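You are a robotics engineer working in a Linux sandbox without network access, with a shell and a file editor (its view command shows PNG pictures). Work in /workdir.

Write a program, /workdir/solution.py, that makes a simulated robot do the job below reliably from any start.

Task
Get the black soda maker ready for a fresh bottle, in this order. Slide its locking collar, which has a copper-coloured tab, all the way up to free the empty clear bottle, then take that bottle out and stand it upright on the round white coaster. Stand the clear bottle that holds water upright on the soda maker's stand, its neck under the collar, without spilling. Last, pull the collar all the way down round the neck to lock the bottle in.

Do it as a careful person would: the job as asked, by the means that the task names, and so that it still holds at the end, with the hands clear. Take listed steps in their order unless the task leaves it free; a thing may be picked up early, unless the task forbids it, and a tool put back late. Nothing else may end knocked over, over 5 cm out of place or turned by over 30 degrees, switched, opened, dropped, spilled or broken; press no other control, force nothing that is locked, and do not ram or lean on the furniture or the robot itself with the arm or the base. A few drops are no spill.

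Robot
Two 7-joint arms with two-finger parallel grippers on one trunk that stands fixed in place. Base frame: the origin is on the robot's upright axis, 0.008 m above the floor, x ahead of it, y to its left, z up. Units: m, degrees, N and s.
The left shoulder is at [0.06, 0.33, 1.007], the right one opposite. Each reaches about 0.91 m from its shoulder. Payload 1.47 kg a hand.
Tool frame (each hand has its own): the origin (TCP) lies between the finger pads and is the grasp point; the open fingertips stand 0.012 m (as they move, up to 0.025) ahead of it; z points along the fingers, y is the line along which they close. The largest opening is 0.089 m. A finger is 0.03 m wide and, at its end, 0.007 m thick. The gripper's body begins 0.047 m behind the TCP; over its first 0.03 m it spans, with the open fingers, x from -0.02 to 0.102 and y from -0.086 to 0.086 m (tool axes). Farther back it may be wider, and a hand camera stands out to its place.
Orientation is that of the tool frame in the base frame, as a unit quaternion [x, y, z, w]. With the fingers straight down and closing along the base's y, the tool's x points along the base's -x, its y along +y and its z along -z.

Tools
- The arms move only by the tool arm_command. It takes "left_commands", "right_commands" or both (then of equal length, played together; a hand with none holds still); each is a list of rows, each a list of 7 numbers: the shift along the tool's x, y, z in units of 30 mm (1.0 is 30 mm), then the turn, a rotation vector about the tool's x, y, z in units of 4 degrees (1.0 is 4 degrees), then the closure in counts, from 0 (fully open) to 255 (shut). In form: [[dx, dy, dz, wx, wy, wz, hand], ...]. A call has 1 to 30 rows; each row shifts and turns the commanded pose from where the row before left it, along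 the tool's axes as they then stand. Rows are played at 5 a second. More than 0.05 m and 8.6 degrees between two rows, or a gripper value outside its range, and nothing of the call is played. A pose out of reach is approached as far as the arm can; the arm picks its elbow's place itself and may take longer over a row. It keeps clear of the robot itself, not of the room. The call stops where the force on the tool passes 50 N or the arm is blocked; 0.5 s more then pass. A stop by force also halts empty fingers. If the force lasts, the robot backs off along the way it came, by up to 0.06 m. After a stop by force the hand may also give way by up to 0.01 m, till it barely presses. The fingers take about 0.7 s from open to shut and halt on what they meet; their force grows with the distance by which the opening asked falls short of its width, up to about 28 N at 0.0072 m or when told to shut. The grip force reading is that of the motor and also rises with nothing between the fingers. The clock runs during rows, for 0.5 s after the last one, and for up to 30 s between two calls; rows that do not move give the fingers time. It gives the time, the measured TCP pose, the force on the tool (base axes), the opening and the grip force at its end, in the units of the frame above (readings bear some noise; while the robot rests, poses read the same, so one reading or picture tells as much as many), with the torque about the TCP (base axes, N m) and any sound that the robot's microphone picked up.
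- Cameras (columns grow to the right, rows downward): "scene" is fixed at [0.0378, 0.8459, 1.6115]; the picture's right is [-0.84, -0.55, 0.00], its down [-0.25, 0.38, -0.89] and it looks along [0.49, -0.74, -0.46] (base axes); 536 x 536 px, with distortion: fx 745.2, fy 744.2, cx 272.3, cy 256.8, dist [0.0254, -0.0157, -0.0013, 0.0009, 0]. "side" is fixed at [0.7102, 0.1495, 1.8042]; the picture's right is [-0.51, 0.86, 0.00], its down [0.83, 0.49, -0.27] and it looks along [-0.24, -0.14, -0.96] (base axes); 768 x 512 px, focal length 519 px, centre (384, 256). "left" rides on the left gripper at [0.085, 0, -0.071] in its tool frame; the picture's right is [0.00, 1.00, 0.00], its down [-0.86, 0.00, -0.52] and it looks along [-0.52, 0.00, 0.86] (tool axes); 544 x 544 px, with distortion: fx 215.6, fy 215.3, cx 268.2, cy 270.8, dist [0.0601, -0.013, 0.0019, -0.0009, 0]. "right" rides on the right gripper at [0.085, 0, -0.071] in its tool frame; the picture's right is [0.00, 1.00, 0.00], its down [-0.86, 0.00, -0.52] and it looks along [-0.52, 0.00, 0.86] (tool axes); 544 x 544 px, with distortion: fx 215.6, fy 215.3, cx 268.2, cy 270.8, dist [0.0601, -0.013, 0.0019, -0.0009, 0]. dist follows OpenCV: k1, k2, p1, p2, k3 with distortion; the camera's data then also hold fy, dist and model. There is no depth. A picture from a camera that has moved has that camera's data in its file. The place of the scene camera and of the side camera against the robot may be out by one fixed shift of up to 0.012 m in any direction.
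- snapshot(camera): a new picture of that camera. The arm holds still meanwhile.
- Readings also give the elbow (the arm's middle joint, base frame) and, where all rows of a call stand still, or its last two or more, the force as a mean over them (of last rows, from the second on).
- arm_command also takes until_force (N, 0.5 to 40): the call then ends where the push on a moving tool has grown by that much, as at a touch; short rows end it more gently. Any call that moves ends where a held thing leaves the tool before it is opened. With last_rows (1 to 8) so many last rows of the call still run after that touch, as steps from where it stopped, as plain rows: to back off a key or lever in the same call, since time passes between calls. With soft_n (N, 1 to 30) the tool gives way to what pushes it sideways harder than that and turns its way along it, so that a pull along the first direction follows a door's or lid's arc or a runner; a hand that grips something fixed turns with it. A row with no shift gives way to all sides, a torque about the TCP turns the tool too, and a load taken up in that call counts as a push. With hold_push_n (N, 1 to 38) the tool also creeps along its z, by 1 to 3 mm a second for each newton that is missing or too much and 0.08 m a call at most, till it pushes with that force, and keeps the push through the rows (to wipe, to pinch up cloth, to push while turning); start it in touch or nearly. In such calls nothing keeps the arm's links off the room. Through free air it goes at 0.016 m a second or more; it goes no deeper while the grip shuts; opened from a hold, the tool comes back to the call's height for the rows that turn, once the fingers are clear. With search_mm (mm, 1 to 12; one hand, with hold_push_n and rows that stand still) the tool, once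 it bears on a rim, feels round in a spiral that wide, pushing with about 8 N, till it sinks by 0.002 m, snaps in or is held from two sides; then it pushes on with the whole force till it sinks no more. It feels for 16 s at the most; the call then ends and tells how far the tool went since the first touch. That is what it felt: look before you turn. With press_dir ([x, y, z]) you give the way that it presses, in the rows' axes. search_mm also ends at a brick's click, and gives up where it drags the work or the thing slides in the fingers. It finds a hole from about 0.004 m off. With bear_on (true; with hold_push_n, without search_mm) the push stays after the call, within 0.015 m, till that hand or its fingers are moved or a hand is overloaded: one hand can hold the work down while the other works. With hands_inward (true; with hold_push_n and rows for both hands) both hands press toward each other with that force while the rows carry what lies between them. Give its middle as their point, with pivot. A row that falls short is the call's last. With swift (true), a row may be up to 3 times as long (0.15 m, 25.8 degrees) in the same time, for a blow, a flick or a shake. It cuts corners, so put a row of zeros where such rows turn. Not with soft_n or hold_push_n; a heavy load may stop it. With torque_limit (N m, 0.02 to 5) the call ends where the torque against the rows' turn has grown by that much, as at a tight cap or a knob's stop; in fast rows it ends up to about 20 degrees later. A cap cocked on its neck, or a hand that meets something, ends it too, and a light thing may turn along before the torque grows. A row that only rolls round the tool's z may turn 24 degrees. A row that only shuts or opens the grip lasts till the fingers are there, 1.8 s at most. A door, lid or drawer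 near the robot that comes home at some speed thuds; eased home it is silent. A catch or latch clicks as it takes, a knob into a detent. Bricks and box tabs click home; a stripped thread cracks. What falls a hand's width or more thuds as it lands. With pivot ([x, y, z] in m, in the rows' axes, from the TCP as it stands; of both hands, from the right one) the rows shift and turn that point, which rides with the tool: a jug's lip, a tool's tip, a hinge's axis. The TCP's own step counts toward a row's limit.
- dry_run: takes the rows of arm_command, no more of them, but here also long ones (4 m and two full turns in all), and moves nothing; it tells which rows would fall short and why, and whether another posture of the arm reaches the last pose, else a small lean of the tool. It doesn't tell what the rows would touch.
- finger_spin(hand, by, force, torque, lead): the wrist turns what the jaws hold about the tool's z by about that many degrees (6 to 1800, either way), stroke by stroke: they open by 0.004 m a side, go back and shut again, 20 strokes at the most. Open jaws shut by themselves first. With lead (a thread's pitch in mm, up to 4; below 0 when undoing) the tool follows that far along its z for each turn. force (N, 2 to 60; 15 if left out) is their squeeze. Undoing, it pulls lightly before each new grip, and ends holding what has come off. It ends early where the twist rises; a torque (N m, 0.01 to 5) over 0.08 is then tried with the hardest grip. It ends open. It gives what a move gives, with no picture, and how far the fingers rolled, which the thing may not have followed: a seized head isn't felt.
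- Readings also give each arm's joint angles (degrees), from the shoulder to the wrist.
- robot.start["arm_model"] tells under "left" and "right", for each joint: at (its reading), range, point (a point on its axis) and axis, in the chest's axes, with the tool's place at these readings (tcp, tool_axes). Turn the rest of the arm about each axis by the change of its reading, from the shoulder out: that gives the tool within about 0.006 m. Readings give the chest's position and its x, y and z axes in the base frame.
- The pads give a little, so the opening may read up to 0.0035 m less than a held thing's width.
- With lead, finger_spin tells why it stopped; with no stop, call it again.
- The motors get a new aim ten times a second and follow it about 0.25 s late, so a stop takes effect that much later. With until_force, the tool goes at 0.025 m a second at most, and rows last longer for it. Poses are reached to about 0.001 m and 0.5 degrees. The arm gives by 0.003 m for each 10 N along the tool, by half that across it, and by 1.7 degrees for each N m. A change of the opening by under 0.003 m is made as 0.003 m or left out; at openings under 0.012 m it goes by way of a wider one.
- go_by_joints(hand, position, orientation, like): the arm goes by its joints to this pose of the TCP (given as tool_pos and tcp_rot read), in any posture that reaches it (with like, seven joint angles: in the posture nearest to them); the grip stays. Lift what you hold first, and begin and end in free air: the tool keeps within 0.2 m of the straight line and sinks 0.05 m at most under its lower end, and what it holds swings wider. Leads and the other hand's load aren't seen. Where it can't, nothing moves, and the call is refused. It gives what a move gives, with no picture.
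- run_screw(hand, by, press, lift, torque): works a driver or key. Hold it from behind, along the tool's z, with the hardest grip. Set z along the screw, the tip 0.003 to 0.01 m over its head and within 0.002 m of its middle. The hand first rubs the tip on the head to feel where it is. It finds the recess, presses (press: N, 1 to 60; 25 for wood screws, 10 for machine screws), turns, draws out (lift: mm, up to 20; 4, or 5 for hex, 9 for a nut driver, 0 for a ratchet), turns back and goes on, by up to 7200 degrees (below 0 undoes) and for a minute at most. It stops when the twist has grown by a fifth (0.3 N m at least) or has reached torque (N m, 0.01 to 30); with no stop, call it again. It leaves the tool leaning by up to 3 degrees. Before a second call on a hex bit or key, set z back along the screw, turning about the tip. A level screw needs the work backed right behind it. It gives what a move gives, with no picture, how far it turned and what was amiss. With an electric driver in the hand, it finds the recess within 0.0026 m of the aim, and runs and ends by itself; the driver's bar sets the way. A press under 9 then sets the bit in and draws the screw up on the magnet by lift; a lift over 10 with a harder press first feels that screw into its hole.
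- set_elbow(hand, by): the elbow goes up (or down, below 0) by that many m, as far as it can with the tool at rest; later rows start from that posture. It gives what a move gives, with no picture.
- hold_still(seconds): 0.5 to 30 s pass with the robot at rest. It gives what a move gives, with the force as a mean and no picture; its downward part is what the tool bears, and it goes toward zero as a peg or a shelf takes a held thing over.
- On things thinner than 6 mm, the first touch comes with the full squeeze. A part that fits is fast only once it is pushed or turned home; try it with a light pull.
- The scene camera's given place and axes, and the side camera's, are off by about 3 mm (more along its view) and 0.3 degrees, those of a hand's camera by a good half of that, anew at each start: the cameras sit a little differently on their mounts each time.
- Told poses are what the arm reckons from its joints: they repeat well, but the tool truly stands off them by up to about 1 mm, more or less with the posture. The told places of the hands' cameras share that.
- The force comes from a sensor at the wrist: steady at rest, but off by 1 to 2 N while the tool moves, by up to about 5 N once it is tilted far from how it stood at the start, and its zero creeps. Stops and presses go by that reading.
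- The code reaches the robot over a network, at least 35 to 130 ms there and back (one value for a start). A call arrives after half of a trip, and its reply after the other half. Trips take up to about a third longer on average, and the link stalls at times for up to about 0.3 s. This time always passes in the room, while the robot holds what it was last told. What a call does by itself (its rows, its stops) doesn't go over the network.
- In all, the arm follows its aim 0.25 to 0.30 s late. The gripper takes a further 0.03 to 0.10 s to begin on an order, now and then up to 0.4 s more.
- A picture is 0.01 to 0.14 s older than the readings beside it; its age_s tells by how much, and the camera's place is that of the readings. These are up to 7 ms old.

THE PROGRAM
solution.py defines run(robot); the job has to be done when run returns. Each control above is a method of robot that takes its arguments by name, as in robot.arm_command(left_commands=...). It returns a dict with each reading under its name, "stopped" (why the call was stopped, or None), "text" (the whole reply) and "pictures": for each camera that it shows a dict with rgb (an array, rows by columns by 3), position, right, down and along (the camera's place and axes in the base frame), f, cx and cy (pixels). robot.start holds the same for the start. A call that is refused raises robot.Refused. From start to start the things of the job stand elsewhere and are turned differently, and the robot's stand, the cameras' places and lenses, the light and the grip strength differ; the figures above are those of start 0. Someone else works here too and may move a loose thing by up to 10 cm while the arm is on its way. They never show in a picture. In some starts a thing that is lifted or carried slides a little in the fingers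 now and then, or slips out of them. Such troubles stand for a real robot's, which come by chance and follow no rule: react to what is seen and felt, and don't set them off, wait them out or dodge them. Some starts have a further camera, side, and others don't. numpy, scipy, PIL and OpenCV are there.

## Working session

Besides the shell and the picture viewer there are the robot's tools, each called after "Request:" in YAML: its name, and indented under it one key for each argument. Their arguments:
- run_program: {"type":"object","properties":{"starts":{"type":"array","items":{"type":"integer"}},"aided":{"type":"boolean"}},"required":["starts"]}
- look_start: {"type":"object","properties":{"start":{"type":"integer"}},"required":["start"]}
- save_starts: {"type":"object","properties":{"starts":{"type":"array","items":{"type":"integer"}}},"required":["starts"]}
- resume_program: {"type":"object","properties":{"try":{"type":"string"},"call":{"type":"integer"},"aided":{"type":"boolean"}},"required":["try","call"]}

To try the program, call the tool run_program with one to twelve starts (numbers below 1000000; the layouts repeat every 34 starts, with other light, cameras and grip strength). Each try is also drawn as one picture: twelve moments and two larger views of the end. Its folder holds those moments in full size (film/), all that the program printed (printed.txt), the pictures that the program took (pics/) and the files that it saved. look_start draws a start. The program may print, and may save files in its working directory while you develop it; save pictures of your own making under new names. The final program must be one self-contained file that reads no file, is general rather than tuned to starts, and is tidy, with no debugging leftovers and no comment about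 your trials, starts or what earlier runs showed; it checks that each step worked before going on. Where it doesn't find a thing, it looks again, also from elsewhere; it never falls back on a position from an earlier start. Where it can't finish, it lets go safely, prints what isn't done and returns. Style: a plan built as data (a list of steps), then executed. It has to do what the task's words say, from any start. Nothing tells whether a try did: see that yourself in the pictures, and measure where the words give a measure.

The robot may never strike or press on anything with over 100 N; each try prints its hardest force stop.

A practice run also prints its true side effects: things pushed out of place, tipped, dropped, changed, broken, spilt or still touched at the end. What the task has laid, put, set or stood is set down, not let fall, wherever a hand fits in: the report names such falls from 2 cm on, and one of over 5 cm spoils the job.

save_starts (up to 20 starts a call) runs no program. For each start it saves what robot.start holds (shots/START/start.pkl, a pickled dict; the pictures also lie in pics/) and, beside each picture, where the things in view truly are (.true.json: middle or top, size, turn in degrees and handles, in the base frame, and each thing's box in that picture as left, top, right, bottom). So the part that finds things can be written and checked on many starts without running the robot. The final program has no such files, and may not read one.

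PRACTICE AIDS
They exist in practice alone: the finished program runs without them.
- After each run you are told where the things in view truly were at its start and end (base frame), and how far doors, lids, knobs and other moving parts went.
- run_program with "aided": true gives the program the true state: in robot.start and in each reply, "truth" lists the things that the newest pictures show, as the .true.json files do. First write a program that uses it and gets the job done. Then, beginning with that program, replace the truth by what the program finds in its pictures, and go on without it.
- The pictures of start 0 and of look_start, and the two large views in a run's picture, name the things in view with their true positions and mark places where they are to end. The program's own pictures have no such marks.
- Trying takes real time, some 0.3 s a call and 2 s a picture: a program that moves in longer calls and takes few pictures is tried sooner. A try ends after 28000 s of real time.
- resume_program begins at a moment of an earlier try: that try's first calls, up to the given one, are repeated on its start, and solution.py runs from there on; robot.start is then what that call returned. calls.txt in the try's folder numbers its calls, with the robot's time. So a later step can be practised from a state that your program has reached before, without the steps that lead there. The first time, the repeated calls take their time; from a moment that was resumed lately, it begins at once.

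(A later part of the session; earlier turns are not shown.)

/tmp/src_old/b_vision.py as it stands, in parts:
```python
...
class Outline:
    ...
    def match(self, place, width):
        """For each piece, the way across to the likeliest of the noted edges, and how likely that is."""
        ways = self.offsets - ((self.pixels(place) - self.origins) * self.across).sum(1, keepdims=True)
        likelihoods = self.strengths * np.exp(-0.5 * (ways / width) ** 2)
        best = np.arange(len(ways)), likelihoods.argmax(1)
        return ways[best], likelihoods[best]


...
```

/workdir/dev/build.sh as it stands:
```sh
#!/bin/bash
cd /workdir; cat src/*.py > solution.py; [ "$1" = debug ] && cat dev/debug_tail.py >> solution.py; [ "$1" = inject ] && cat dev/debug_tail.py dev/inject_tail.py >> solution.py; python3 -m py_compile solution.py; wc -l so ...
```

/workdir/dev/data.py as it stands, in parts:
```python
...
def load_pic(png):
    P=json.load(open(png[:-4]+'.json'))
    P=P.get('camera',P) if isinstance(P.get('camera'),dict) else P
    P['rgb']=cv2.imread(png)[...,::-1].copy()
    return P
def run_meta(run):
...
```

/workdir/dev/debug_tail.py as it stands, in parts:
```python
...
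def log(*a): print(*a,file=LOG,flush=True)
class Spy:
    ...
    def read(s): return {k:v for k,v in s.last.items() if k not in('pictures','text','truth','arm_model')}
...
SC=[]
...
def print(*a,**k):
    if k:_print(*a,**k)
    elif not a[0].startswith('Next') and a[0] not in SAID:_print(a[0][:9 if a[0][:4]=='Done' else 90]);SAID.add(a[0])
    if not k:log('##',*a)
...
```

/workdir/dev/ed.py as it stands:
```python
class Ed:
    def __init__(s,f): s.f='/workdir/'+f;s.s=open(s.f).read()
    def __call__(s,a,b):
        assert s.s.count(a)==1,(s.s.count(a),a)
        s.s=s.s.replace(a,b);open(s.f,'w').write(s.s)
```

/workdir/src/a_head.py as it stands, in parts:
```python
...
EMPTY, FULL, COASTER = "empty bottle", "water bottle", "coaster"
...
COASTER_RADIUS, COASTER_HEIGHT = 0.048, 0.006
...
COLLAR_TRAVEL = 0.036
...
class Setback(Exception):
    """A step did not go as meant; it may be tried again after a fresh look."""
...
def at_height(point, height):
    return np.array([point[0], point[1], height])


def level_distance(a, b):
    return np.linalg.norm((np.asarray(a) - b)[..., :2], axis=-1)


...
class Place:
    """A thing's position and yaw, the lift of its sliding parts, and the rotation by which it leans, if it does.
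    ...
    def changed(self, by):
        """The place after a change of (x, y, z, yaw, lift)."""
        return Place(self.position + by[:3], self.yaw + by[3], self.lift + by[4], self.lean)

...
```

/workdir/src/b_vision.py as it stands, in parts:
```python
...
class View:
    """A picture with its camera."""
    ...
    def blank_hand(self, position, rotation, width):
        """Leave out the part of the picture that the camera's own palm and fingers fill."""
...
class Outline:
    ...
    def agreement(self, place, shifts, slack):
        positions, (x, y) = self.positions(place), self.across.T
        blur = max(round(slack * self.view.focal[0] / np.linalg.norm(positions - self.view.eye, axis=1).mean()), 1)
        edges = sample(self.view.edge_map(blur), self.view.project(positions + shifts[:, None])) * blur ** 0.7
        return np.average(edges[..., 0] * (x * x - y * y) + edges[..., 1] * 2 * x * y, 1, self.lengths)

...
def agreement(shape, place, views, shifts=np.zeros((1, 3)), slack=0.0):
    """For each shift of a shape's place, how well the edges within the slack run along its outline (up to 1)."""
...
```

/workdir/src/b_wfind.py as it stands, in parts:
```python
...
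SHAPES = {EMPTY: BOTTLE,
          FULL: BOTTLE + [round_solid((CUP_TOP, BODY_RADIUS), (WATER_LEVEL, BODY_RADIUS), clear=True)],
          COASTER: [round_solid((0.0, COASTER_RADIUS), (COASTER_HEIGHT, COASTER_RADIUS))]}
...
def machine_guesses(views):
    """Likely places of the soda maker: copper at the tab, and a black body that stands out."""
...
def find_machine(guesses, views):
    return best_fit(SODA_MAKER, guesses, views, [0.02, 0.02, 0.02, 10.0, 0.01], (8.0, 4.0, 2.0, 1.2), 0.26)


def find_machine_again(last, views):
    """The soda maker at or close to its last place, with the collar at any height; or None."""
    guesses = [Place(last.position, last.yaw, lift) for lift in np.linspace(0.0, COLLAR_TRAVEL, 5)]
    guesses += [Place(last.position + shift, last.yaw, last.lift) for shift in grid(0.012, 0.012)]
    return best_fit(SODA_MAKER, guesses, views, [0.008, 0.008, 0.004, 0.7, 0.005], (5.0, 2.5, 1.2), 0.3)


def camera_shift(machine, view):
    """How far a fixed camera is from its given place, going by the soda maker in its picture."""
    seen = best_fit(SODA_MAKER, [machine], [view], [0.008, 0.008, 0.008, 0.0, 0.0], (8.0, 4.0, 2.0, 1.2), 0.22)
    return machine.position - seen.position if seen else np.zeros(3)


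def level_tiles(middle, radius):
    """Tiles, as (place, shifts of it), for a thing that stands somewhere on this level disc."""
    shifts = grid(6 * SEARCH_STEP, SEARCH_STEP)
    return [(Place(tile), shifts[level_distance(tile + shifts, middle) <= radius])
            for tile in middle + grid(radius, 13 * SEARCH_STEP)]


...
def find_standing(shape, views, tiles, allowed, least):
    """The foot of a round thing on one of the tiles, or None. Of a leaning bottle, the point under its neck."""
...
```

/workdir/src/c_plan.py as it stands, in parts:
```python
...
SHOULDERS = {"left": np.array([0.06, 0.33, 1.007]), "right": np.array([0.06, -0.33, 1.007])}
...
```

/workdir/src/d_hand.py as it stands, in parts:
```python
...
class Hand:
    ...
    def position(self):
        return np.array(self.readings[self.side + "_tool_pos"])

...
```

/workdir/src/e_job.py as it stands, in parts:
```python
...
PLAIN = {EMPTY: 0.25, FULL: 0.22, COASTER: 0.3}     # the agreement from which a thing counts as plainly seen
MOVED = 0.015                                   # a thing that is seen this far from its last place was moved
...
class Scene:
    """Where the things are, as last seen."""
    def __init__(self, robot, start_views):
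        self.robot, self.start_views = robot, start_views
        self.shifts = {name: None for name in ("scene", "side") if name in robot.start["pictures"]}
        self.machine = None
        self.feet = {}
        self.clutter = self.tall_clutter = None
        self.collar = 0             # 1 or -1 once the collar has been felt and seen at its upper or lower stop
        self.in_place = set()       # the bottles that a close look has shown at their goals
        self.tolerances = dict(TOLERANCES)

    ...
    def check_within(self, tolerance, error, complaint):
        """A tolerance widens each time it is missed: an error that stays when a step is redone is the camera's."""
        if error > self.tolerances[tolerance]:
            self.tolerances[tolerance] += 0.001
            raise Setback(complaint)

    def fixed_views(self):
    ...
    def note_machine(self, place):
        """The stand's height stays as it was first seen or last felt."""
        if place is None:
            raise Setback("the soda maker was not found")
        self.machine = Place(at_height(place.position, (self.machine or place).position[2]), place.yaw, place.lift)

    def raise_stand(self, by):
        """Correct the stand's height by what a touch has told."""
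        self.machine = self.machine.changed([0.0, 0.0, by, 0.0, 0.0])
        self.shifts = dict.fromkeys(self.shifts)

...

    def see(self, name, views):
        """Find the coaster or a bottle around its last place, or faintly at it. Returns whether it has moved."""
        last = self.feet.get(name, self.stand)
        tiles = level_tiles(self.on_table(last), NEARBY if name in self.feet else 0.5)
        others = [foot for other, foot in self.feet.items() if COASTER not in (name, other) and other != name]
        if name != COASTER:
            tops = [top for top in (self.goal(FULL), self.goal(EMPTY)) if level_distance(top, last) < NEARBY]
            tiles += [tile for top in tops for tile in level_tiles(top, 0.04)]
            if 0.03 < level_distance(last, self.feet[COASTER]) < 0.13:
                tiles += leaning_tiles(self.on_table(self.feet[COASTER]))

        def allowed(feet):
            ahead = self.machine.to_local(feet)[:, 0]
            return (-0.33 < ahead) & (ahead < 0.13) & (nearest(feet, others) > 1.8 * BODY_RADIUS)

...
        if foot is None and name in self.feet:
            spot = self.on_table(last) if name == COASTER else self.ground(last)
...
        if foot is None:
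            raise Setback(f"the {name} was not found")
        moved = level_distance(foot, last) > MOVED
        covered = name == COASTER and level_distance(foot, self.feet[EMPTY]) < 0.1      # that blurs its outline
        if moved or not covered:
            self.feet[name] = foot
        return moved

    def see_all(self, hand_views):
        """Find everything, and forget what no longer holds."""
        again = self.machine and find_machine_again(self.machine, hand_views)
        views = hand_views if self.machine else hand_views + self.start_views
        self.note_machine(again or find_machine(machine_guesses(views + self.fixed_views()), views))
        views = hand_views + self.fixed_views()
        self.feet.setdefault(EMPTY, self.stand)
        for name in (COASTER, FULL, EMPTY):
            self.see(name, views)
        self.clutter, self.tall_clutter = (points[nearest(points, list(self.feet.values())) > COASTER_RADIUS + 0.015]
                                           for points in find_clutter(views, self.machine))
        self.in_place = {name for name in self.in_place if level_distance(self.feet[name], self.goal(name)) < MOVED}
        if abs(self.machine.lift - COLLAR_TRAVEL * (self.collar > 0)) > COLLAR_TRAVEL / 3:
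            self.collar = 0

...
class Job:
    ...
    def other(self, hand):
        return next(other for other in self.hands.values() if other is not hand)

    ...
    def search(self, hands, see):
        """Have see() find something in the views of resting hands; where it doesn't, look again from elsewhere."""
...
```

```bash
cd /workdir && cp -r src /tmp/src_old && cat > /tmp/e.py <<'E'
import sys; sys.path.insert(0,'dev')
from ed import Ed
r=Ed('src/e_job.py')
r('''        self.machine = None
''','''        self.machine = None
        self.height_felt = False
''')
r('''        """The stand's height stays as it was first seen or last felt."""
        if place is None:
            raise Setback("the soda maker was not found")
        self.machine = Place(at_height(place.position, (self.machine or place).position[2]), place.yaw, place.lift)
''','''        """Once the stand's height has been felt, pictures don't change it."""
        if place is None:
            raise Setback("the soda maker was not found")
        height = (self.machine if self.height_felt else place).position[2]
        self.machine = Place(at_height(place.position, height), place.yaw, place.lift)
''')
r('''        self.machine = self.machine.changed([0.0, 0.0, by, 0.0, 0.0])
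''','''        self.machine, self.height_felt = self.machine.changed([0.0, 0.0, by, 0.0, 0.0]), True
''')
r('''    def see(self, name, views):''','''    def see_machine_from_afar(self, hand_views):
        """Small differences are put down to the cameras, whose places are corrected to agree with the soda maker's."""
        last = self.machine
        views = hand_views if last else hand_views + self.start_views
        place = last and find_machine_again(last, views)
        place = place or find_machine(machine_guesses(views + self.fixed_views()), views)
        if last and place and level_distance(place.position, last.position) < 0.02:
            place = Place(last.position, last.yaw, place.lift)
        self.note_machine(place)
        for view in hand_views:
            view.eye += camera_shift(self.machine, view)

    def see(self, name, views):''')
r('''        again = self.machine and find_machine_again(self.machine, hand_views)
        views = hand_views if self.machine else hand_views + self.start_views
        self.note_machine(again or find_machine(machine_guesses(views + self.fixed_views()), views))
''','''        self.see_machine_from_afar(hand_views)
''')
r=Ed('src/b_wfind.py')
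r('''(8.0, 4.0, 2.0, 1.2), 0.26)''','''(8.0, 4.0, 2.0, 1.2), 0.24)''')
E
python3 /tmp/e.py; cat > dev/t_survey.py <<'E'
# replay the surveys of logged runs: python3 t_survey.py SRC run...
import sys,glob,re,numpy as np,pickle
sys.path.insert(0,'/workdir/dev')
from data import load_pic,run_meta
exec(''.join(open(f).read() for f in sorted(glob.glob(sys.argv[1]+'/*.py'))))
_b=best_fit;SC=[]
def best_fit(shape,guesses,views,leeway,widths,least):
    p=_b(shape,guesses,views,leeway,widths,-1) if guesses else None;a=agreement(shape,p,views)[0] if p else 0
    SC.append((shape,a));return p if a>=least else None
find_clutter=lambda v,m:(np.zeros((0,3)),np.zeros((0,3)))
def hv(m):
    v=View(load_pic(m['png']));c=m['cam'];r=m['read'];v.blank_hand(np.array(r[c+'_tool_pos']),Rotation.from_quat(r[c+'_tcp_rot']),r[c+'_grip_width']);return v
class R:
    def snapshot(s,camera): return {'pictures':{camera:load_pic(s.cur[camera]['png'])}}
OUT={n:[] for n in SHAPES};fails=[]
for run in sys.argv[2:]:
    M=run_meta(run);rb=R();rb.start={'pictures':{m['cam']:0 for m in M if m['tag']=='start'}}
    sc=Scene(rb,[hv(m) for m in M if m['tag']=='start' and m['cam'] in SHOULDERS]);close=None;tag='';k=0;feet={}
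    for l in open(f'/workdir/runs/{run}/log.txt'):
        m=re.match(r'\d+ +pic (\d+) (\w+) (\S+)',l)
        if m:
            i=int(m[1]);tag=m[3]
            if tag=='search<survey' and m[2]=='left':
                k+=1
                if k>4: break
                rb.cur={x['cam']:x for x in M[i+2:i+4] if x['cam'] in sc.shifts}
                if close: sc.machine=close;sc.raise_stand(0.0);sc.feet.update(feet)
                SC.clear()
                try: sc.see_all([hv(M[i]),hv(M[i+1])])
                except Setback as e: fails.append((run,k,str(e)));continue
                T=sum([x['truth'] for x in M[i:i+3]],[])
                for n in SHAPES:
                    e=min(level_distance(np.array(t['centre']),sc.feet[n]) for t in T if t['name']==('blank coaster' if n==COASTER else 'soda bottle'))
                    OUT[n].append((e*1e3,[a for s,a in SC if s is SHAPES[n]][-1]))
        m=re.search(r'note_machine \[(.*?)\] (\S+) (\S+)',l)
        if m and tag.startswith('look_back'): close=Place(np.array(m[1].split(),float),float(m[2]),float(m[3]))
        m=re.search(r'= see (\w+ bottle) \[(.*?)\]',l)
        if m and tag.startswith('look_back'): feet[m[1]]=np.array(m[2].split(),float)
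print(sys.argv[1],fails)
for n,A in OUT.items():
    A=np.array(A);print(n,len(A),'err',np.percentile(A[:,0],[50,90,100]).round(1),'score',np.percentile(A[:,1],[0,5,25,50]).round(2))
E
RUNS="021_start1002 $(cd runs; ls -d 011_start11[1-68] 013_start11* 013_start12[02356] 015_start13[5-8])"; (OMP_NUM_THREADS=1 python3 dev/t_survey.py /tmp/src_old $RUNS > /tmp/a.txt 2>&1 &  OMP_NUM_THREADS=1 python3 dev/t_survey.py src $RUNS > /tmp/b.txt 2>&1; wait); tail -n 5 /tmp/a.txt /tmp/b.txt
```

```text
==> /tmp/a.txt <==
  File "/workdir/dev/t_survey.py", line 5, in <module>
    exec(''.join(open(f).read() for f in sorted(glob.glob(sys.argv[1]+'/*.py'))))
    ~~~~^^^^^^^^^^^^^^^^^^^^^^^^^^^^^^^^^^^^^^^^^^^^^^^^^^^^^^^^^^^^^^^^^^^^^^^^^
  File "<string>", line 76, in <module>
NameError: name 'Solid' is not defined

==> /tmp/b.txt <==
src []
empty bottle 74 err [ 2.3  4.4 11.2] score [0.19 0.23 0.28 0.34]
water bottle 74 err [ 2.   3.7 12.2] score [0.26 0.3  0.35 0.37]
coaster 74 err [ 2.   4.1 10.4] score [0.42 0.43 0.46 0.5 ]
```

```bash
cd /workdir && RUNS="021_start1002 $(cd runs; ls -d 011_start11[1-68] 013_start11* 013_start12[02356] 015_start13[5-8])"; OMP_NUM_THREADS=1 python3 dev/t_survey.py /tmp/src_old/src $RUNS 2>&1 | tail -5
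```

```text
/tmp/src_old/src []
empty bottle 74 err [ 3.3  5.5 10.1] score [0.17 0.22 0.28 0.33]
water bottle 74 err [ 3.6  5.8 11. ] score [0.28 0.33 0.36 0.38]
coaster 74 err [3.3 4.5 9.7] score [0.4  0.43 0.48 0.52]
```

```bash
cd /workdir && cat > /tmp/e.py <<'E'
import sys; sys.path.insert(0,'dev')
from ed import Ed
r=Ed('src/e_job.py')
r('''# How far a close look may show a bottle off its goal, the collar off its stop, and a neck off its place in the fingers.
TOLERANCES = {EMPTY: 0.011, FULL: 0.0045, "collar": 0.0025, "grip": 0.0044}
''','''# How far a close look may show a bottle off its goal, the collar off its stop, a neck off its place in the fingers,
# and a bottle off the place where it was seen from afar.
TOLERANCES = {EMPTY: 0.011, FULL: 0.0045, "collar": 0.0025, "grip": 0.0044, "sighting": MOVED}
''')
r('''        """A tolerance widens each time it is missed: an error that stays when a step is redone is the camera's."""
        if error > self.tolerances[tolerance]:
            self.tolerances[tolerance] += 0.001
''','''        """A missed tolerance widens a little: a small error that stays when a step is redone is the camera's."""
        if error > self.tolerances[tolerance]:
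            self.tolerances[tolerance] = min(1.25 * self.tolerances[tolerance], 2 * TOLERANCES[tolerance])
''')
r('''or faintly at it. Returns whether it has moved."""''','''or faintly at it. Returns how far it has moved."""''')
r('''        moved = level_distance(foot, last) > MOVED
''','''        moved = level_distance(foot, last)
''')
r('''        if moved or not covered:''','''        if moved > MOVED or not covered:''')
r('''            if scene.see(name, views[-1:]):
                raise Setback(f"the {name} is no longer where it was")
''','''            scene.check_within("sighting", scene.see(name, views[-1:]), f"the {name} is no longer where it was")
''')
r('''            if not self.search([self.other(hand)], lambda views: scene.see(COASTER, views + scene.fixed_views())):
''','''            if self.search([self.other(hand)], lambda views: scene.see(COASTER, views + scene.fixed_views())) <= MOVED:
''')
r=Ed('dev/t_survey.py')
r('''[-1]))
''','''[-1]))
                    if OUT[n][-1][1]<0.25: print(run[9:],k,n[:5],len(sc.shifts),'%.2f'%OUT[n][-1][1],'stand' if level_distance(sc.feet[n],sc.stand)<.03 else 'out',end='; ')
''')
E
python3 /tmp/e.py; A="021_start1002 $(cd runs; ls -d 011_start11[1-68] 013_start11*)"; B="$(cd runs; ls -d 013_start12[02356] 015_start13[5-8])";  (OMP_NUM_THREADS=1 python3 dev/t_survey.py src $A > /tmp/a.txt 2>&1 &  OMP_NUM_THREADS=1 python3 dev/t_survey.py src $B > /tmp/b.txt 2>&1; wait); head -qn 1 /tmp/a.txt /tmp/b.txt
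```

```text
1002 1 empty 2 0.19 stand; 1002 2 empty 2 0.20 stand; 111 1 empty 2 0.24 stand; 114 1 empty 2 0.25 stand; 118 1 empty 2 0.24 stand; 117 1 empty 2 0.23 stand; 119 1 empty 2 0.23 stand; src []
120 1 empty 2 0.22 stand; 122 1 empty 2 0.23 stand; 125 1 empty 2 0.24 stand; 126 1 empty 2 0.23 stand; src []
```

```bash
cd /workdir && cat > /tmp/e.py <<'E'
import sys; sys.path.insert(0,'dev')
from ed import Ed
r=Ed('src/e_job.py')
r('''        """Once the stand's height has been felt, pictures don't change it."""
''','''        """A bottle on the stand goes with it. Once the stand's height has been felt, pictures don't change that."""
''')
r('''        height = (self.machine if self.height_felt else place).position[2]
        self.machine = Place(at_height(place.position, height), place.yaw, place.lift)
''','''        stand = at_height(place.position, (self.machine if self.height_felt else place).position[2])
        for name in filter(self.is_on_stand, self.feet):
            self.feet[name] = self.feet[name] + stand - self.stand
        self.machine = Place(stand, place.yaw, place.lift)
''')
r('''    def check_within(''','''    def is_on_stand(self, name):
        return name in self.feet and level_distance(self.feet[name], self.stand) < MOVED

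    def check_within(''')
r('''        foot = find_standing(SHAPES[name], views, tiles, allowed, PLAIN[name])
''','''        locked = self.is_on_stand(name) and self.machine.lift < COLLAR_TRAVEL / 3       # then the collar hides its neck
        foot = None if locked else find_standing(SHAPES[name], views, tiles, allowed, PLAIN[name])
''')
r('''            foot = find_standing(SHAPES[name], views, level_tiles(spot, 0.006), allowed, 0.65 * PLAIN[name])
''','''            faint = (0.4 if locked else 0.65) * PLAIN[name]
            foot = find_standing(SHAPES[name], views, level_tiles(spot, 0.006), allowed, faint)
''')
r('''        feet = scene.feet[EMPTY], scene.feet[FULL]
        room = self.room([foot for foot in feet if level_distance(foot, scene.stand) > 0.05])
''','''        feet = scene.feet[EMPTY], scene.feet[FULL]
        room = self.room([foot for foot in feet if level_distance(foot, scene.stand) > COASTER_RADIUS])
''') if 0 else None
E
python3 /tmp/e.py; dev/build.sh; awk 'length>120 {print FILENAME":"FNR}' src/*.py; A="021_start1002 $(cd runs; ls -d 011_start11[1-68] 013_start11*)"; B="$(cd runs; ls -d 013_start12[02356] 015_start13[5-8])";  (OMP_NUM_THREADS=1 python3 dev/t_survey.py src $A > /tmp/a.txt 2>&1 &  OMP_NUM_THREADS=1 python3 dev/t_survey.py src $B > /tmp/b.txt 2>&1; wait); cat /tmp/a.txt /tmp/b.txt | sed 's/.*; src/src/'; python3 -c "print([(s,s%34) for s in (1002,1003,1006,1009,1012,1015,1018,1021,1024,1027,1030,1032)])"
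```

```text
1302 solution.py
src []
empty bottle 38 err [ 2.5  5.5 11.2] score [0.19 0.22 0.28 0.33]
water bottle 38 err [ 2.6  5.1 12.2] score [0.26 0.29 0.35 0.37]
coaster 38 err [ 1.7  5.9 10.4] score [0.42 0.43 0.46 0.5 ]
src []
empty bottle 36 err [2.1 4.2 4.4] score [0.22 0.23 0.28 0.34]
water bottle 36 err [1.8 3.2 5.8] score [0.3  0.31 0.35 0.37]
coaster 36 err [2.  3.9 5.2] score [0.42 0.43 0.45 0.48]
[(1002, 16), (1003, 17), (1006, 20), (1009, 23), (1012, 26), (1015, 29), (1018, 32), (1021, 1), (1024, 4), (1027, 7), (1030, 10), (1032, 12)]
```

Request:
run_program:
  starts: [1002,1003,1006,1009,1012,1015,1018,1021,1024,1027,1030,1032]

```text
start 1002: the program ran to its end; ended at 207 s after 146 calls; force stops 0; side effects: none; picture: runs/022_start1002/film.png
truly, at the start (base frame, m): soda maker sealing collar middle [0.719, -0.054, 1.043], slid to 0.0358 (shut 0.0, open 0.036); soda bottle middle [0.726, -0.055, 0.916], turned -4.0 degrees; blank coaster middle [0.56, -0.105, 0.777], turned -179.0 degrees; soda bottle middle [0.702, 0.097, 0.896], turned -45.0 degrees; soda maker stand top [0.726, -0.055, 0.794], turned -94.0 degrees
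truly, at the end (base frame, m): soda maker sealing collar middle [0.719, -0.054, 1.043], slid to 0.0358 (shut 0.0, open 0.036); soda bottle middle [0.563, -0.105, 0.902], turned -4.0 degrees; blank coaster middle [0.56, -0.105, 0.777], turned -179.0 degrees; soda bottle middle [0.727, -0.052, 0.916], turned -55.0 degrees; soda maker stand top [0.726, -0.055, 0.794], turned -94.0 degrees; vitamin bottle cap middle [0.591, 0.335, 0.911], turned -86.0 degrees; lipstick cap middle [0.535, 0.278, 0.825], turned -93.0 degrees; toner bottle lid middle [0.662, 0.45, 0.94], turned to -0.0 degrees (shut 0.0, open 130.0); vitamin bottle middle [0.591, 0.335, 0.843], turned -86.0 degrees; lipstick middle [0.535, 0.278, 0.807], turned -93.0 degrees; face cream jar lid middle [0.57, 0.406, 0.821], turned -102.0 degrees; micellar water bottle lid middle [0.76, 0.339, 0.96], turned to -0.0 degrees (shut 0.0, open 130.0); face cream jar middle [0.57, 0.406, 0.799], turned -102.0 degrees; mouthwash bottle cap middle [0.767, 0.434, 1.006], turned -93.0 degrees; toner bottle middle [0.663, 0.45, 0.855], turned -101.0 degrees; soda maker gas button middle [0.768, -0.057, 1.199], slid to -0.0 (shut 0.0, open 0.005)
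truly, parts that move: soda maker sealing collar slides from 0 (shut) to 36 (open) mm: 35.8 at the start, -0 to 35.8 on the way, 35.8 at the end; toner bottle lid turns from 0 (shut) to 130 (open) degrees: -0 at the start, -0 to -0 on the way, -0 at the end; soda maker gas button slides from 0 (shut) to 5 (open) mm: -0 at the start, -0 to -0 on the way, -0 at the end; blush compact lid turns from 0 (shut) to 120 (open) degrees: -0 at the start, -0 to -0 on the way, -0 at the end; micellar water bottle lid turns from 0 (shut) to 130 (open) degrees: -0 at the start, -0 to -0 on the way, -0 at the end
Next: slide the collar all the way up.
Next: stand the empty bottle on the coaster.
Next: stand the water bottle under the collar.
Next: pull the collar all the way down round its neck.
Done: the water bottle is locked in, and the empty one stands on the coaster.

start 1003: the program ran to its end; ended at 195 s after 143 calls; force stops 0; side effects: none; picture: runs/022_start1003/film.png
truly, at the start (base frame, m): soda maker sealing collar middle [0.746, -0.111, 1.039], slid to 0.0358 (shut 0.0, open 0.036); soda bottle middle [0.752, -0.112, 0.912], turned -5.0 degrees; blank coaster middle [0.604, -0.172, 0.773], turned -43.0 degrees; soda bottle middle [0.722, 0.035, 0.892], turned -94.0 degrees; soda maker stand top [0.752, -0.112, 0.79], turned -95.0 degrees
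truly, at the end (base frame, m): soda maker sealing collar middle [0.746, -0.111, 1.039], slid to 0.0357 (shut 0.0, open 0.036); soda bottle middle [0.607, -0.173, 0.898], turned -11.0 degrees; blank coaster middle [0.604, -0.172, 0.773], turned -43.0 degrees; soda bottle middle [0.755, -0.112, 0.913], turned -124.0 degrees; soda maker stand top [0.752, -0.112, 0.79], turned -95.0 degrees; vitamin bottle cap middle [0.628, 0.281, 0.907], turned -88.0 degrees; lipstick cap middle [0.57, 0.226, 0.821], turned -94.0 degrees; lipstick middle [0.57, 0.226, 0.803], turned -94.0 degrees; vitamin bottle middle [0.628, 0.281, 0.839], turned -88.0 degrees; face cream jar lid middle [0.609, 0.353, 0.817], turned -103.0 degrees; toner bottle lid middle [0.702, 0.395, 0.936], turned to -0.0 degrees (shut 0.0, open 130.0); soda maker gas button middle [0.794, -0.116, 1.195], slid to -0.0 (shut 0.0, open 0.005)
truly, parts that move: soda maker sealing collar slides from 0 (shut) to 36 (open) mm: 35.8 at the start, -0 to 35.8 on the way, 35.7 at the end; soda maker gas button slides from 0 (shut) to 5 (open) mm: -0 at the start, -0 to -0 on the way, -0 at the end; toner bottle lid turns from 0 (shut) to 130 (open) degrees: -0 at the start, -0 to -0 on the way, -0 at the end; blush compact lid turns from 0 (shut) to 120 (open) degrees: -0 at the start, -0 to -0 on the way, -0 at the end; micellar water bottle lid turns from 0 (shut) to 130 (open) degrees: -0 at the start, -0 to -0 on the way, -0 at the end
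Next: slide the collar all the way up.
Next: stand the empty bottle on the coaster.
Next: stand the water bottle under the collar.
Next: pull the collar all the way down round its neck.
Done: the water bottle is locked in, and the empty one stands on the coaster.

start 1006: the program ran to its end; ended at 286 s after 196 calls; force stops 0; side effects: none; picture: runs/022_start1006/film.png
truly, at the start (base frame, m): soda maker sealing collar middle [0.749, -0.03, 1.042], slid to 0.0358 (shut 0.0, open 0.036); soda bottle middle [0.755, -0.03, 0.915], turned 2.0 degrees; blank coaster middle [0.571, -0.138, 0.776], turned 44.0 degrees; soda bottle middle [0.705, 0.131, 0.895], turned -48.0 degrees; soda maker stand top [0.755, -0.03, 0.793], turned -88.0 degrees
truly, at the end (base frame, m): soda maker sealing collar middle [0.749, -0.03, 1.042], slid to 0.0358 (shut 0.0, open 0.036); soda bottle middle [0.571, -0.14, 0.901], turned -27.0 degrees; blank coaster middle [0.571, -0.138, 0.776], turned 44.0 degrees; soda bottle middle [0.754, -0.029, 0.915], turned -53.0 degrees; soda maker stand top [0.755, -0.03, 0.793], turned -88.0 degrees; vitamin bottle cap middle [0.581, 0.344, 0.91], turned -80.0 degrees; lipstick cap middle [0.532, 0.282, 0.824], turned -87.0 degrees; lipstick middle [0.532, 0.282, 0.806], turned -87.0 degrees; vitamin bottle middle [0.581, 0.344, 0.842], turned -80.0 degrees; face cream jar lid middle [0.554, 0.413, 0.82], turned -96.0 degrees; toner bottle lid middle [0.641, 0.466, 0.939], turned to -0.0 degrees (shut 0.0, open 130.0)
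truly, parts that move: soda maker sealing collar slides from 0 (shut) to 36 (open) mm: 35.8 at the start, -0 to 35.8 on the way, 35.8 at the end; toner bottle lid turns from 0 (shut) to 130 (open) degrees: -0 at the start, -0 to -0 on the way, -0 at the end; soda maker gas button slides from 0 (shut) to 5 (open) mm: -0 at the start, -0 to -0 on the way, -0 at the end; blush compact lid turns from 0 (shut) to 120 (open) degrees: -0 at the start, -0 to -0 on the way, -0 at the end; micellar water bottle lid turns from 0 (shut) to 130 (open) degrees: -0 at the start, -0 to -0 on the way, -0 at the end
Next: slide the collar all the way up.
Next: stand the empty bottle on the coaster.
Setback: the empty bottle slid down onto its foot.
Next: stand the empty bottle on the coaster.
Next: stand the water bottle under the collar.
Setback: the water bottle slid in the fingers.
Next: stand the water bottle under the collar.
Next: pull the collar all the way down round its neck.
Done: the water bottle is locked in, and the empty one stands on the coaster.

start 1009: the program ran to its end; ended at 198 s after 152 calls; force stops 0; side effects: none; picture: runs/022_start1009/film.png
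truly, at the start (base frame, m): soda maker sealing collar middle [0.654, -0.073, 1.041], slid to 0.0358 (shut 0.0, open 0.036); soda bottle middle [0.659, -0.077, 0.915], turned -42.0 degrees; blank coaster middle [0.475, -0.092, 0.775], turned -125.0 degrees; soda bottle middle [0.762, 0.091, 0.895], turned 17.0 degrees; soda maker stand top [0.659, -0.077, 0.792], turned -132.0 degrees; soda maker gas button middle [0.69, -0.105, 1.198], slid to -0.0 (shut 0.0, open 0.005); lens solution bottle cap middle [0.609, -0.228, 0.925], turned -140.0 degrees; soda maker middle [0.698, -0.113, 0.984], turned -132.0 degrees; hair wax jar lid middle [0.531, -0.206, 0.807], turned -129.0 degrees
truly, at the end (base frame, m): soda maker sealing collar middle [0.654, -0.073, 1.042], slid to 0.0354 (shut 0.0, open 0.036); soda bottle middle [0.476, -0.092, 0.901], turned -53.0 degrees; blank coaster middle [0.475, -0.092, 0.775], turned -125.0 degrees; soda bottle middle [0.66, -0.074, 0.915], turned 2.0 degrees; soda maker stand top [0.659, -0.077, 0.792], turned -132.0 degrees; lens solution bottle cap middle [0.609, -0.228, 0.925], turned -140.0 degrees; soda maker gas button middle [0.69, -0.105, 1.198], slid to -0.0 (shut 0.0, open 0.005); hair wax jar lid middle [0.531, -0.206, 0.807], turned -129.0 degrees; lens solution bottle middle [0.609, -0.228, 0.849], turned -140.0 degrees; hair wax jar middle [0.531, -0.206, 0.791], turned -129.0 degrees; soda maker middle [0.698, -0.113, 0.984], turned -132.0 degrees; hoodie middle [0.282, -0.649, 1.135], turned -131.0 degrees; earbud case middle [0.561, 0.127, 0.783], turned -125.0 degrees
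truly, parts that move: soda maker sealing collar slides from 0 (shut) to 36 (open) mm: 35.8 at the start, -0 to 35.8 on the way, 35.4 at the end; soda maker gas button slides from 0 (shut) to 5 (open) mm: -0 at the start, -0 to -0 on the way, -0 at the end; blush compact lid turns from 0 (shut) to 120 (open) degrees: -0 at the start, -0 to -0 on the way, -0 at the end; micellar water bottle lid turns from 0 (shut) to 130 (open) degrees: -0 at the start, -0 to -0 on the way, -0 at the end
Next: slide the collar all the way up.
Next: stand the empty bottle on the coaster.
Next: stand the water bottle under the collar.
Next: pull the collar all the way down round its neck.
Done: the water bottle is locked in, and the empty one stands on the coaster.

start 1012: the program ran to its end; ended at 226 s after 158 calls; force stops 0; side effects: none; picture: runs/022_start1012/film.png
truly, at the start (base frame, m): soda maker sealing collar middle [0.771, -0.058, 1.036], slid to 0.0358 (shut 0.0, open 0.036); soda bottle middle [0.778, -0.058, 0.91], turned 2.0 degrees; blank coaster middle [0.648, -0.224, 0.77], turned -34.0 degrees; soda bottle middle [0.711, 0.178, 0.89], turned 158.0 degrees; soda maker stand top [0.778, -0.058, 0.787], turned -88.0 degrees
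truly, at the end (base frame, m): soda maker sealing collar middle [0.771, -0.058, 1.036], slid to 0.0358 (shut 0.0, open 0.036); soda bottle middle [0.65, -0.224, 0.896], turned -4.0 degrees; blank coaster middle [0.648, -0.224, 0.77], turned -34.0 degrees; soda bottle middle [0.777, -0.058, 0.91], turned 141.0 degrees; soda maker stand top [0.778, -0.058, 0.787], turned -88.0 degrees; vitamin bottle cap middle [0.605, 0.317, 0.905], turned -80.0 degrees; lipstick cap middle [0.555, 0.255, 0.819], turned -87.0 degrees; lipstick middle [0.555, 0.255, 0.8], turned -87.0 degrees; vitamin bottle middle [0.605, 0.317, 0.837], turned -80.0 degrees; toner bottle lid middle [0.665, 0.439, 0.934], turned to -0.0 degrees (shut 0.0, open 130.0); face cream jar lid middle [0.577, 0.386, 0.815], turned -96.0 degrees
truly, parts that move: soda maker sealing collar slides from 0 (shut) to 36 (open) mm: 35.8 at the start, -0 to 35.8 on the way, 35.8 at the end; toner bottle lid turns from 0 (shut) to 130 (open) degrees: -0 at the start, -0 to -0 on the way, -0 at the end; soda maker gas button slides from 0 (shut) to 5 (open) mm: -0 at the start, -0 to -0 on the way, -0 at the end; blush compact lid turns from 0 (shut) to 120 (open) degrees: -0 at the start, -0 to -0 on the way, -0 at the end; micellar water bottle lid turns from 0 (shut) to 130 (open) degrees: -0 at the start, -0 to -0 on the way, -0 at the end
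Next: slide the collar all the way up.
Next: stand the empty bottle on the coaster.
Next: stand the water bottle under the collar.
Next: pull the collar all the way down round its neck.
Done: the water bottle is locked in, and the empty one stands on the coaster.

start 1015: the program ran to its end; ended at 206 s after 152 calls; force stops 0; side effects: none; picture: runs/022_start1015/film.png
truly, at the start (base frame, m): soda maker sealing collar middle [0.725, -0.061, 1.038], slid to 0.0358 (shut 0.0, open 0.036); soda bottle middle [0.731, -0.062, 0.911], turned -2.0 degrees; blank coaster middle [0.609, -0.143, 0.772], turned 88.0 degrees; soda bottle middle [0.631, 0.235, 0.891], turned -4.0 degrees; soda maker stand top [0.731, -0.062, 0.789], turned -92.0 degrees; soda maker gas button middle [0.773, -0.063, 1.194], slid to -0.0 (shut 0.0, open 0.005)
truly, at the end (base frame, m): soda maker sealing collar middle [0.725, -0.061, 1.038], slid to 0.0358 (shut 0.0, open 0.036); soda bottle middle [0.61, -0.144, 0.897], turned -2.0 degrees; blank coaster middle [0.609, -0.143, 0.772], turned 88.0 degrees; soda bottle middle [0.732, -0.063, 0.911], turned -23.0 degrees; soda maker stand top [0.731, -0.062, 0.789], turned -92.0 degrees; vitamin bottle cap middle [0.585, 0.324, 0.906], turned -84.0 degrees; lipstick cap middle [0.531, 0.266, 0.82], turned -91.0 degrees; lipstick middle [0.531, 0.266, 0.802], turned -91.0 degrees; vitamin bottle middle [0.585, 0.324, 0.838], turned -84.0 degrees; toner bottle lid middle [0.654, 0.442, 0.935], turned to -0.0 degrees (shut 0.0, open 130.0); face cream jar lid middle [0.563, 0.395, 0.816], turned -100.0 degrees; soda maker gas button middle [0.773, -0.063, 1.194], slid to -0.0 (shut 0.0, open 0.005)
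truly, parts that move: soda maker sealing collar slides from 0 (shut) to 36 (open) mm: 35.8 at the start, -0 to 35.8 on the way, 35.8 at the end; soda maker gas button slides from 0 (shut) to 5 (open) mm: -0 at the start, -0 to -0 on the way, -0 at the end; toner bottle lid turns from 0 (shut) to 130 (open) degrees: -0 at the start, -0 to -0 on the way, -0 at the end; blush compact lid turns from 0 (shut) to 120 (open) degrees: -0 at the start, -0 to -0 on the way, -0 at the end; micellar water bottle lid turns from 0 (shut) to 130 (open) degrees: -0 at the start, -0 to -0 on the way, -0 at the end
Next: slide the collar all the way up.
Next: stand the empty bottle on the coaster.
Next: stand the water bottle under the collar.
Next: pull the collar all the way down round its neck.
Done: the water bottle is locked in, and the empty one stands on the coaster.

start 1018: the program ran to its end; ended at 325 s after 236 calls; force stops 0; side effects: none; picture: runs/022_start1018/film.png
truly, at the start (base frame, m): soda maker sealing collar middle [0.763, -0.074, 1.032], slid to 0.0358 (shut 0.0, open 0.036); soda bottle middle [0.77, -0.074, 0.906], turned -6.0 degrees; blank coaster middle [0.623, -0.191, 0.766], turned 103.0 degrees; soda bottle middle [0.667, 0.173, 0.886], turned 1.0 degrees; soda maker stand top [0.77, -0.074, 0.783], turned -96.0 degrees
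truly, at the end (base frame, m): soda maker sealing collar middle [0.763, -0.073, 1.033], slid to 0.0354 (shut 0.0, open 0.036); soda bottle middle [0.624, -0.189, 0.892], turned -16.0 degrees; blank coaster middle [0.623, -0.191, 0.766], turned 103.0 degrees; soda bottle middle [0.766, -0.073, 0.906], turned -6.0 degrees; soda maker stand top [0.769, -0.074, 0.783], turned -96.0 degrees; vitamin bottle cap middle [0.652, 0.321, 0.901], turned -89.0 degrees; lipstick cap middle [0.594, 0.267, 0.815], turned -95.0 degrees; lipstick middle [0.594, 0.267, 0.796], turned -95.0 degrees
truly, parts that move: soda maker sealing collar slides from 0 (shut) to 36 (open) mm: 35.8 at the start, -0 to 35.8 on the way, 35.4 at the end; soda maker gas button slides from 0 (shut) to 5 (open) mm: -0 at the start, -0 to -0 on the way, -0 at the end; blush compact lid turns from 0 (shut) to 120 (open) degrees: -0 at the start, -0 to -0 on the way, -0 at the end; micellar water bottle lid turns from 0 (shut) to 130 (open) degrees: -0 at the start, -0 to -0 on the way, -0 at the end; toner bottle lid turns from 0 (shut) to 130 (open) degrees: -0 at the start, -0 to -0 on the way, -0 at the end
Next: slide the collar all the way up.
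Next: stand the empty bottle on the coaster.
Setback: the empty bottle slid down onto its foot.
Next: stand the empty bottle on the coaster.
Next: stand the water bottle under the collar.
Setback: the water bottle slid in the fingers.
Next: stand the water bottle under the collar.
Setback: the water bottle stands off its place.
Next: stand the water bottle under the collar.
Next: pull the collar all the way down round its neck.
Done: the water bottle is locked in, and the empty one stands on the coaster.

start 1021: the program ran to its end; ended at 212 s after 164 calls; force stops 0; side effects: none; picture: runs/022_start1021/film.png
truly, at the start (base frame, m): soda maker sealing collar middle [0.711, -0.044, 1.039], slid to 0.0358 (shut 0.0, open 0.036); soda bottle middle [0.717, -0.044, 0.913], turned 3.0 degrees; blank coaster middle [0.549, -0.226, 0.773], turned -165.0 degrees; soda bottle middle [0.567, 0.18, 0.893], turned 54.0 degrees; soda maker stand top [0.717, -0.044, 0.79], turned -87.0 degrees; soda maker gas button middle [0.759, -0.042, 1.196], slid to -0.0 (shut 0.0, open 0.005)
truly, at the end (base frame, m): soda maker sealing collar middle [0.711, -0.044, 1.039], slid to 0.0358 (shut 0.0, open 0.036); soda bottle middle [0.549, -0.226, 0.899], turned -7.0 degrees; blank coaster middle [0.549, -0.226, 0.773], turned -165.0 degrees; soda bottle middle [0.716, -0.045, 0.913], turned 39.0 degrees; soda maker stand top [0.717, -0.044, 0.79], turned -87.0 degrees; vitamin bottle cap middle [0.539, 0.328, 0.908], turned -80.0 degrees; lipstick cap middle [0.49, 0.266, 0.822], turned -86.0 degrees; vitamin bottle middle [0.539, 0.328, 0.84], turned -80.0 degrees; lipstick middle [0.49, 0.266, 0.803], turned -86.0 degrees; toner bottle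 lid middle [0.597, 0.451, 0.937], turned to -0.0 degrees (shut 0.0, open 130.0); face cream jar lid middle [0.511, 0.397, 0.818], turned -95.0 degrees; micellar water bottle lid middle [0.707, 0.351, 0.957], turned to -0.0 degrees (shut 0.0, open 130.0); face cream jar middle [0.511, 0.397, 0.795], turned -95.0 degrees; soda maker gas button middle [0.759, -0.042, 1.196], slid to -0.0 (shut 0.0, open 0.005); mouthwash bottle cap middle [0.704, 0.446, 1.003], turned -87.0 degrees; earbud case middle [0.503, 0.031, 0.781], turned -80.0 degrees
truly, parts that move: soda maker sealing collar slides from 0 (shut) to 36 (open) mm: 35.8 at the start, -0 to 35.8 on the way, 35.8 at the end; soda maker gas button slides from 0 (shut) to 5 (open) mm: -0 at the start, -0 to -0 on the way, -0 at the end; toner bottle lid turns from 0 (shut) to 130 (open) degrees: -0 at the start, -0 to -0 on the way, -0 at the end; micellar water bottle lid turns from 0 (shut) to 130 (open) degrees: -0 at the start, -0 to -0 on the way, -0 at the end; blush compact lid turns from 0 (shut) to 120 (open) degrees: -0 at the start, -0 to -0 on the way, -0 at the end
Next: slide the collar all the way up.
Next: stand the empty bottle on the coaster.
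Next: stand the water bottle under the collar.
Next: pull the collar all the way down round its neck.
Done: the water bottle is locked in, and the empty one stands on the coaster.

start 1024: the program ran to its end; ended at 247 s after 188 calls; force stops 0; side effects: none; picture: runs/022_start1024/film.png
truly, at the start (base frame, m): soda maker sealing collar middle [0.715, -0.052, 1.045], slid to 0.0358 (shut 0.0, open 0.036); soda bottle middle [0.721, -0.052, 0.918], turned 0.0 degrees; blank coaster middle [0.547, -0.18, 0.779], turned -114.0 degrees; soda bottle middle [0.617, 0.202, 0.898], turned -77.0 degrees; soda maker stand top [0.721, -0.052, 0.796], turned -90.0 degrees; soda maker gas button middle [0.763, -0.052, 1.201], slid to -0.0 (shut 0.0, open 0.005)
truly, at the end (base frame, m): soda maker sealing collar middle [0.715, -0.052, 1.045], slid to 0.0358 (shut 0.0, open 0.036); soda bottle middle [0.547, -0.181, 0.904], turned -20.0 degrees; blank coaster middle [0.547, -0.18, 0.779], turned -114.0 degrees; soda bottle middle [0.72, -0.052, 0.918], turned -88.0 degrees; soda maker stand top [0.721, -0.052, 0.796], turned -90.0 degrees; vitamin bottle cap middle [0.562, 0.328, 0.913], turned -82.0 degrees; lipstick cap middle [0.51, 0.268, 0.827], turned -89.0 degrees; lipstick middle [0.51, 0.268, 0.809], turned -89.0 degrees; vitamin bottle middle [0.562, 0.328, 0.845], turned -82.0 degrees; toner bottle lid middle [0.627, 0.448, 0.942], turned to -0.0 degrees (shut 0.0, open 130.0); face cream jar lid middle [0.538, 0.398, 0.823], turned -98.0 degrees; soda maker gas button middle [0.763, -0.052, 1.201], slid to -0.0 (shut 0.0, open 0.005); micellar water bottle lid middle [0.732, 0.343, 0.962], turned to -0.0 degrees (shut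 0.0, open 130.0); face cream jar middle [0.538, 0.398, 0.801], turned -98.0 degrees; earbud case middle [0.512, 0.033, 0.787], turned -83.0 degrees
truly, parts that move: soda maker sealing collar slides from 0 (shut) to 36 (open) mm: 35.8 at the start, -0 to 35.8 on the way, 35.8 at the end; soda maker gas button slides from 0 (shut) to 5 (open) mm: -0 at the start, -0 to -0 on the way, -0 at the end; toner bottle lid turns from 0 (shut) to 130 (open) degrees: -0 at the start, -0 to -0 on the way, -0 at the end; micellar water bottle lid turns from 0 (shut) to 130 (open) degrees: -0 at the start, -0 to -0 on the way, -0 at the end; blush compact lid turns from 0 (shut) to 120 (open) degrees: -0 at the start, -0 to -0 on the way, -0 at the end
Next: slide the collar all the way up.
Next: stand the empty bottle on the coaster.
Next: stand the water bottle under the collar.
Setback: the water bottle stands off its place.
Next: stand the water bottle under the collar.
Next: pull the collar all the way down round its neck.
Done: the water bottle is locked in, and the empty one stands on the coaster.

start 1027: the program ran to its end; ended at 221 s after 152 calls; force stops 0; side effects: none; picture: runs/022_start1027/film.png
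truly, at the start (base frame, m): soda maker sealing collar middle [0.71, -0.108, 1.047], slid to 0.0358 (shut 0.0, open 0.036); soda bottle middle [0.715, -0.112, 0.92], turned -46.0 degrees; blank coaster middle [0.535, -0.045, 0.781], turned 49.0 degrees; soda bottle middle [0.77, 0.099, 0.9], turned -19.0 degrees; soda maker stand top [0.715, -0.112, 0.798], turned -136.0 degrees; soda maker gas button middle [0.744, -0.142, 1.203], slid to -0.0 (shut 0.0, open 0.005); lens solution bottle cap middle [0.656, -0.26, 0.93], turned -143.0 degrees
truly, at the end (base frame, m): soda maker sealing collar middle [0.71, -0.108, 1.047], slid to 0.0358 (shut 0.0, open 0.036); soda bottle middle [0.537, -0.047, 0.906], turned -46.0 degrees; blank coaster middle [0.535, -0.045, 0.781], turned 49.0 degrees; soda bottle middle [0.714, -0.113, 0.92], turned -34.0 degrees; soda maker stand top [0.715, -0.112, 0.798], turned -136.0 degrees; lens solution bottle cap middle [0.656, -0.26, 0.93], turned -143.0 degrees; soda maker gas button middle [0.744, -0.142, 1.203], slid to -0.0 (shut 0.0, open 0.005); hair wax jar lid middle [0.579, -0.234, 0.812], turned -132.0 degrees; hair wax jar middle [0.579, -0.234, 0.796], turned -132.0 degrees; lens solution bottle middle [0.656, -0.26, 0.855], turned -143.0 degrees; soda maker middle [0.751, -0.15, 0.989], turned -136.0 degrees; hoodie middle [0.304, -0.661, 1.14], turned -135.0 degrees
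truly, parts that move: soda maker sealing collar slides from 0 (shut) to 36 (open) mm: 35.8 at the start, -0 to 35.8 on the way, 35.8 at the end; soda maker gas button slides from 0 (shut) to 5 (open) mm: -0 at the start, -0 to -0 on the way, -0 at the end; blush compact lid turns from 0 (shut) to 120 (open) degrees: -0 at the start, -0 to -0 on the way, -0 at the end; micellar water bottle lid turns from 0 (shut) to 130 (open) degrees: -0 at the start, -0 to -0 on the way, -0 at the end
Next: slide the collar all the way up.
Next: stand the empty bottle on the coaster.
Next: stand the water bottle under the collar.
Next: pull the collar all the way down round its neck.
Done: the water bottle is locked in, and the empty one stands on the coaster.

start 1030: the program ran to its end; ended at 212 s after 153 calls; force stops 0; side effects: none; picture: runs/022_start1030/film.png
truly, at the start (base frame, m): soda maker sealing collar middle [0.753, -0.092, 1.034], slid to 0.0358 (shut 0.0, open 0.036); soda bottle middle [0.76, -0.092, 0.907], turned -2.0 degrees; blank coaster middle [0.616, -0.135, 0.768], turned 106.0 degrees; soda bottle middle [0.733, 0.19, 0.887], turned 56.0 degrees; soda maker stand top [0.76, -0.092, 0.785], turned -92.0 degrees; vitamin bottle cap middle [0.611, 0.293, 0.902], turned -84.0 degrees; soda maker gas button middle [0.802, -0.093, 1.191], slid to -0.0 (shut 0.0, open 0.005); lipstick cap middle [0.557, 0.234, 0.816], turned -91.0 degrees
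truly, at the end (base frame, m): soda maker sealing collar middle [0.753, -0.092, 1.034], slid to 0.0358 (shut 0.0, open 0.036); soda bottle middle [0.616, -0.136, 0.893], turned -11.0 degrees; blank coaster middle [0.616, -0.135, 0.768], turned 106.0 degrees; soda bottle middle [0.76, -0.092, 0.907], turned 36.0 degrees; soda maker stand top [0.76, -0.092, 0.785], turned -92.0 degrees; vitamin bottle cap middle [0.611, 0.293, 0.902], turned -84.0 degrees; toner bottle lid middle [0.679, 0.411, 0.931], turned to -0.0 degrees (shut 0.0, open 130.0); lipstick cap middle [0.557, 0.234, 0.816], turned -91.0 degrees; vitamin bottle middle [0.611, 0.293, 0.834], turned -84.0 degrees; face cream jar lid middle [0.588, 0.363, 0.812], turned -100.0 degrees; lipstick middle [0.557, 0.234, 0.798], turned -91.0 degrees; face cream jar middle [0.588, 0.363, 0.79], turned -100.0 degrees; mouthwash bottle cap middle [0.784, 0.398, 0.997], turned -91.0 degrees; micellar water bottle lid middle [0.781, 0.303, 0.951], turned to -0.0 degrees (shut 0.0, open 130.0); toner bottle middle [0.68, 0.411, 0.846], turned -99.0 degrees
truly, parts that move: soda maker sealing collar slides from 0 (shut) to 36 (open) mm: 35.8 at the start, -0 to 35.8 on the way, 35.8 at the end; soda maker gas button slides from 0 (shut) to 5 (open) mm: -0 at the start, -0 to -0 on the way, -0 at the end; toner bottle lid turns from 0 (shut) to 130 (open) degrees: -0 at the start, -0 to -0 on the way, -0 at the end; blush compact lid turns from 0 (shut) to 120 (open) degrees: -0 at the start, -0 to -0 on the way, -0 at the end; micellar water bottle lid turns from 0 (shut) to 130 (open) degrees: -0 at the start, -0 to -0 on the way, -0 at the end
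Next: slide the collar all the way up.
Next: stand the empty bottle on the coaster.
Next: stand the water bottle under the collar.
Next: pull the collar all the way down round its neck.
Done: the water bottle is locked in, and the empty one stands on the coaster.

start 1032: the program ran to its end; ended at 205 s after 157 calls; force stops 0; side effects: none; picture: runs/022_start1032/film.png
truly, at the start (base frame, m): soda maker sealing collar middle [0.721, -0.01, 1.042], slid to 0.0358 (shut 0.0, open 0.036); soda bottle middle [0.727, -0.01, 0.916], turned 2.0 degrees; blank coaster middle [0.549, -0.131, 0.776], turned 146.0 degrees; soda bottle middle [0.624, 0.225, 0.896], turned -32.0 degrees; soda maker stand top [0.727, -0.01, 0.793], turned -88.0 degrees
truly, at the end (base frame, m): soda maker sealing collar middle [0.72, -0.01, 1.042], slid to 0.0358 (shut 0.0, open 0.036); soda bottle middle [0.546, -0.133, 0.902], turned 3.0 degrees; blank coaster middle [0.549, -0.131, 0.776], turned 146.0 degrees; soda bottle middle [0.727, -0.008, 0.916], turned -37.0 degrees; soda maker stand top [0.727, -0.01, 0.793], turned -88.0 degrees; vitamin bottle cap middle [0.551, 0.363, 0.911], turned -80.0 degrees; lipstick cap middle [0.502, 0.301, 0.825], turned -87.0 degrees; lipstick middle [0.502, 0.301, 0.806], turned -87.0 degrees; vitamin bottle middle [0.551, 0.363, 0.843], turned -80.0 degrees; toner bottle lid middle [0.61, 0.486, 0.94], turned to -0.0 degrees (shut 0.0, open 130.0); face cream jar lid middle [0.523, 0.432, 0.821], turned -95.0 degrees; earbud case middle [0.514, 0.067, 0.784], turned -80.0 degrees; micellar water bottle lid middle [0.72, 0.386, 0.96], turned to -0.0 degrees (shut 0.0, open 130.0)
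truly, parts that move: soda maker sealing collar slides from 0 (shut) to 36 (open) mm: 35.8 at the start, -0 to 35.8 on the way, 35.8 at the end; toner bottle lid turns from 0 (shut) to 130 (open) degrees: -0 at the start, -0 to -0 on the way, -0 at the end; micellar water bottle lid turns from 0 (shut) to 130 (open) degrees: -0 at the start, -0 to -0 on the way, -0 at the end; soda maker gas button slides from 0 (shut) to 5 (open) mm: -0 at the start, -0 to -0 on the way, -0 at the end; blush compact lid turns from 0 (shut) to 120 (open) degrees: -0 at the start, -0 to -0 on the way, -0 at the end
Next: slide the collar all the way up.
Next: stand the empty bottle on the coaster.
Next: stand the water bottle under the collar.
Next: pull the collar all the way down round its neck.
Done: the water bottle is locked in, and the empty one stands on the coaster.
```

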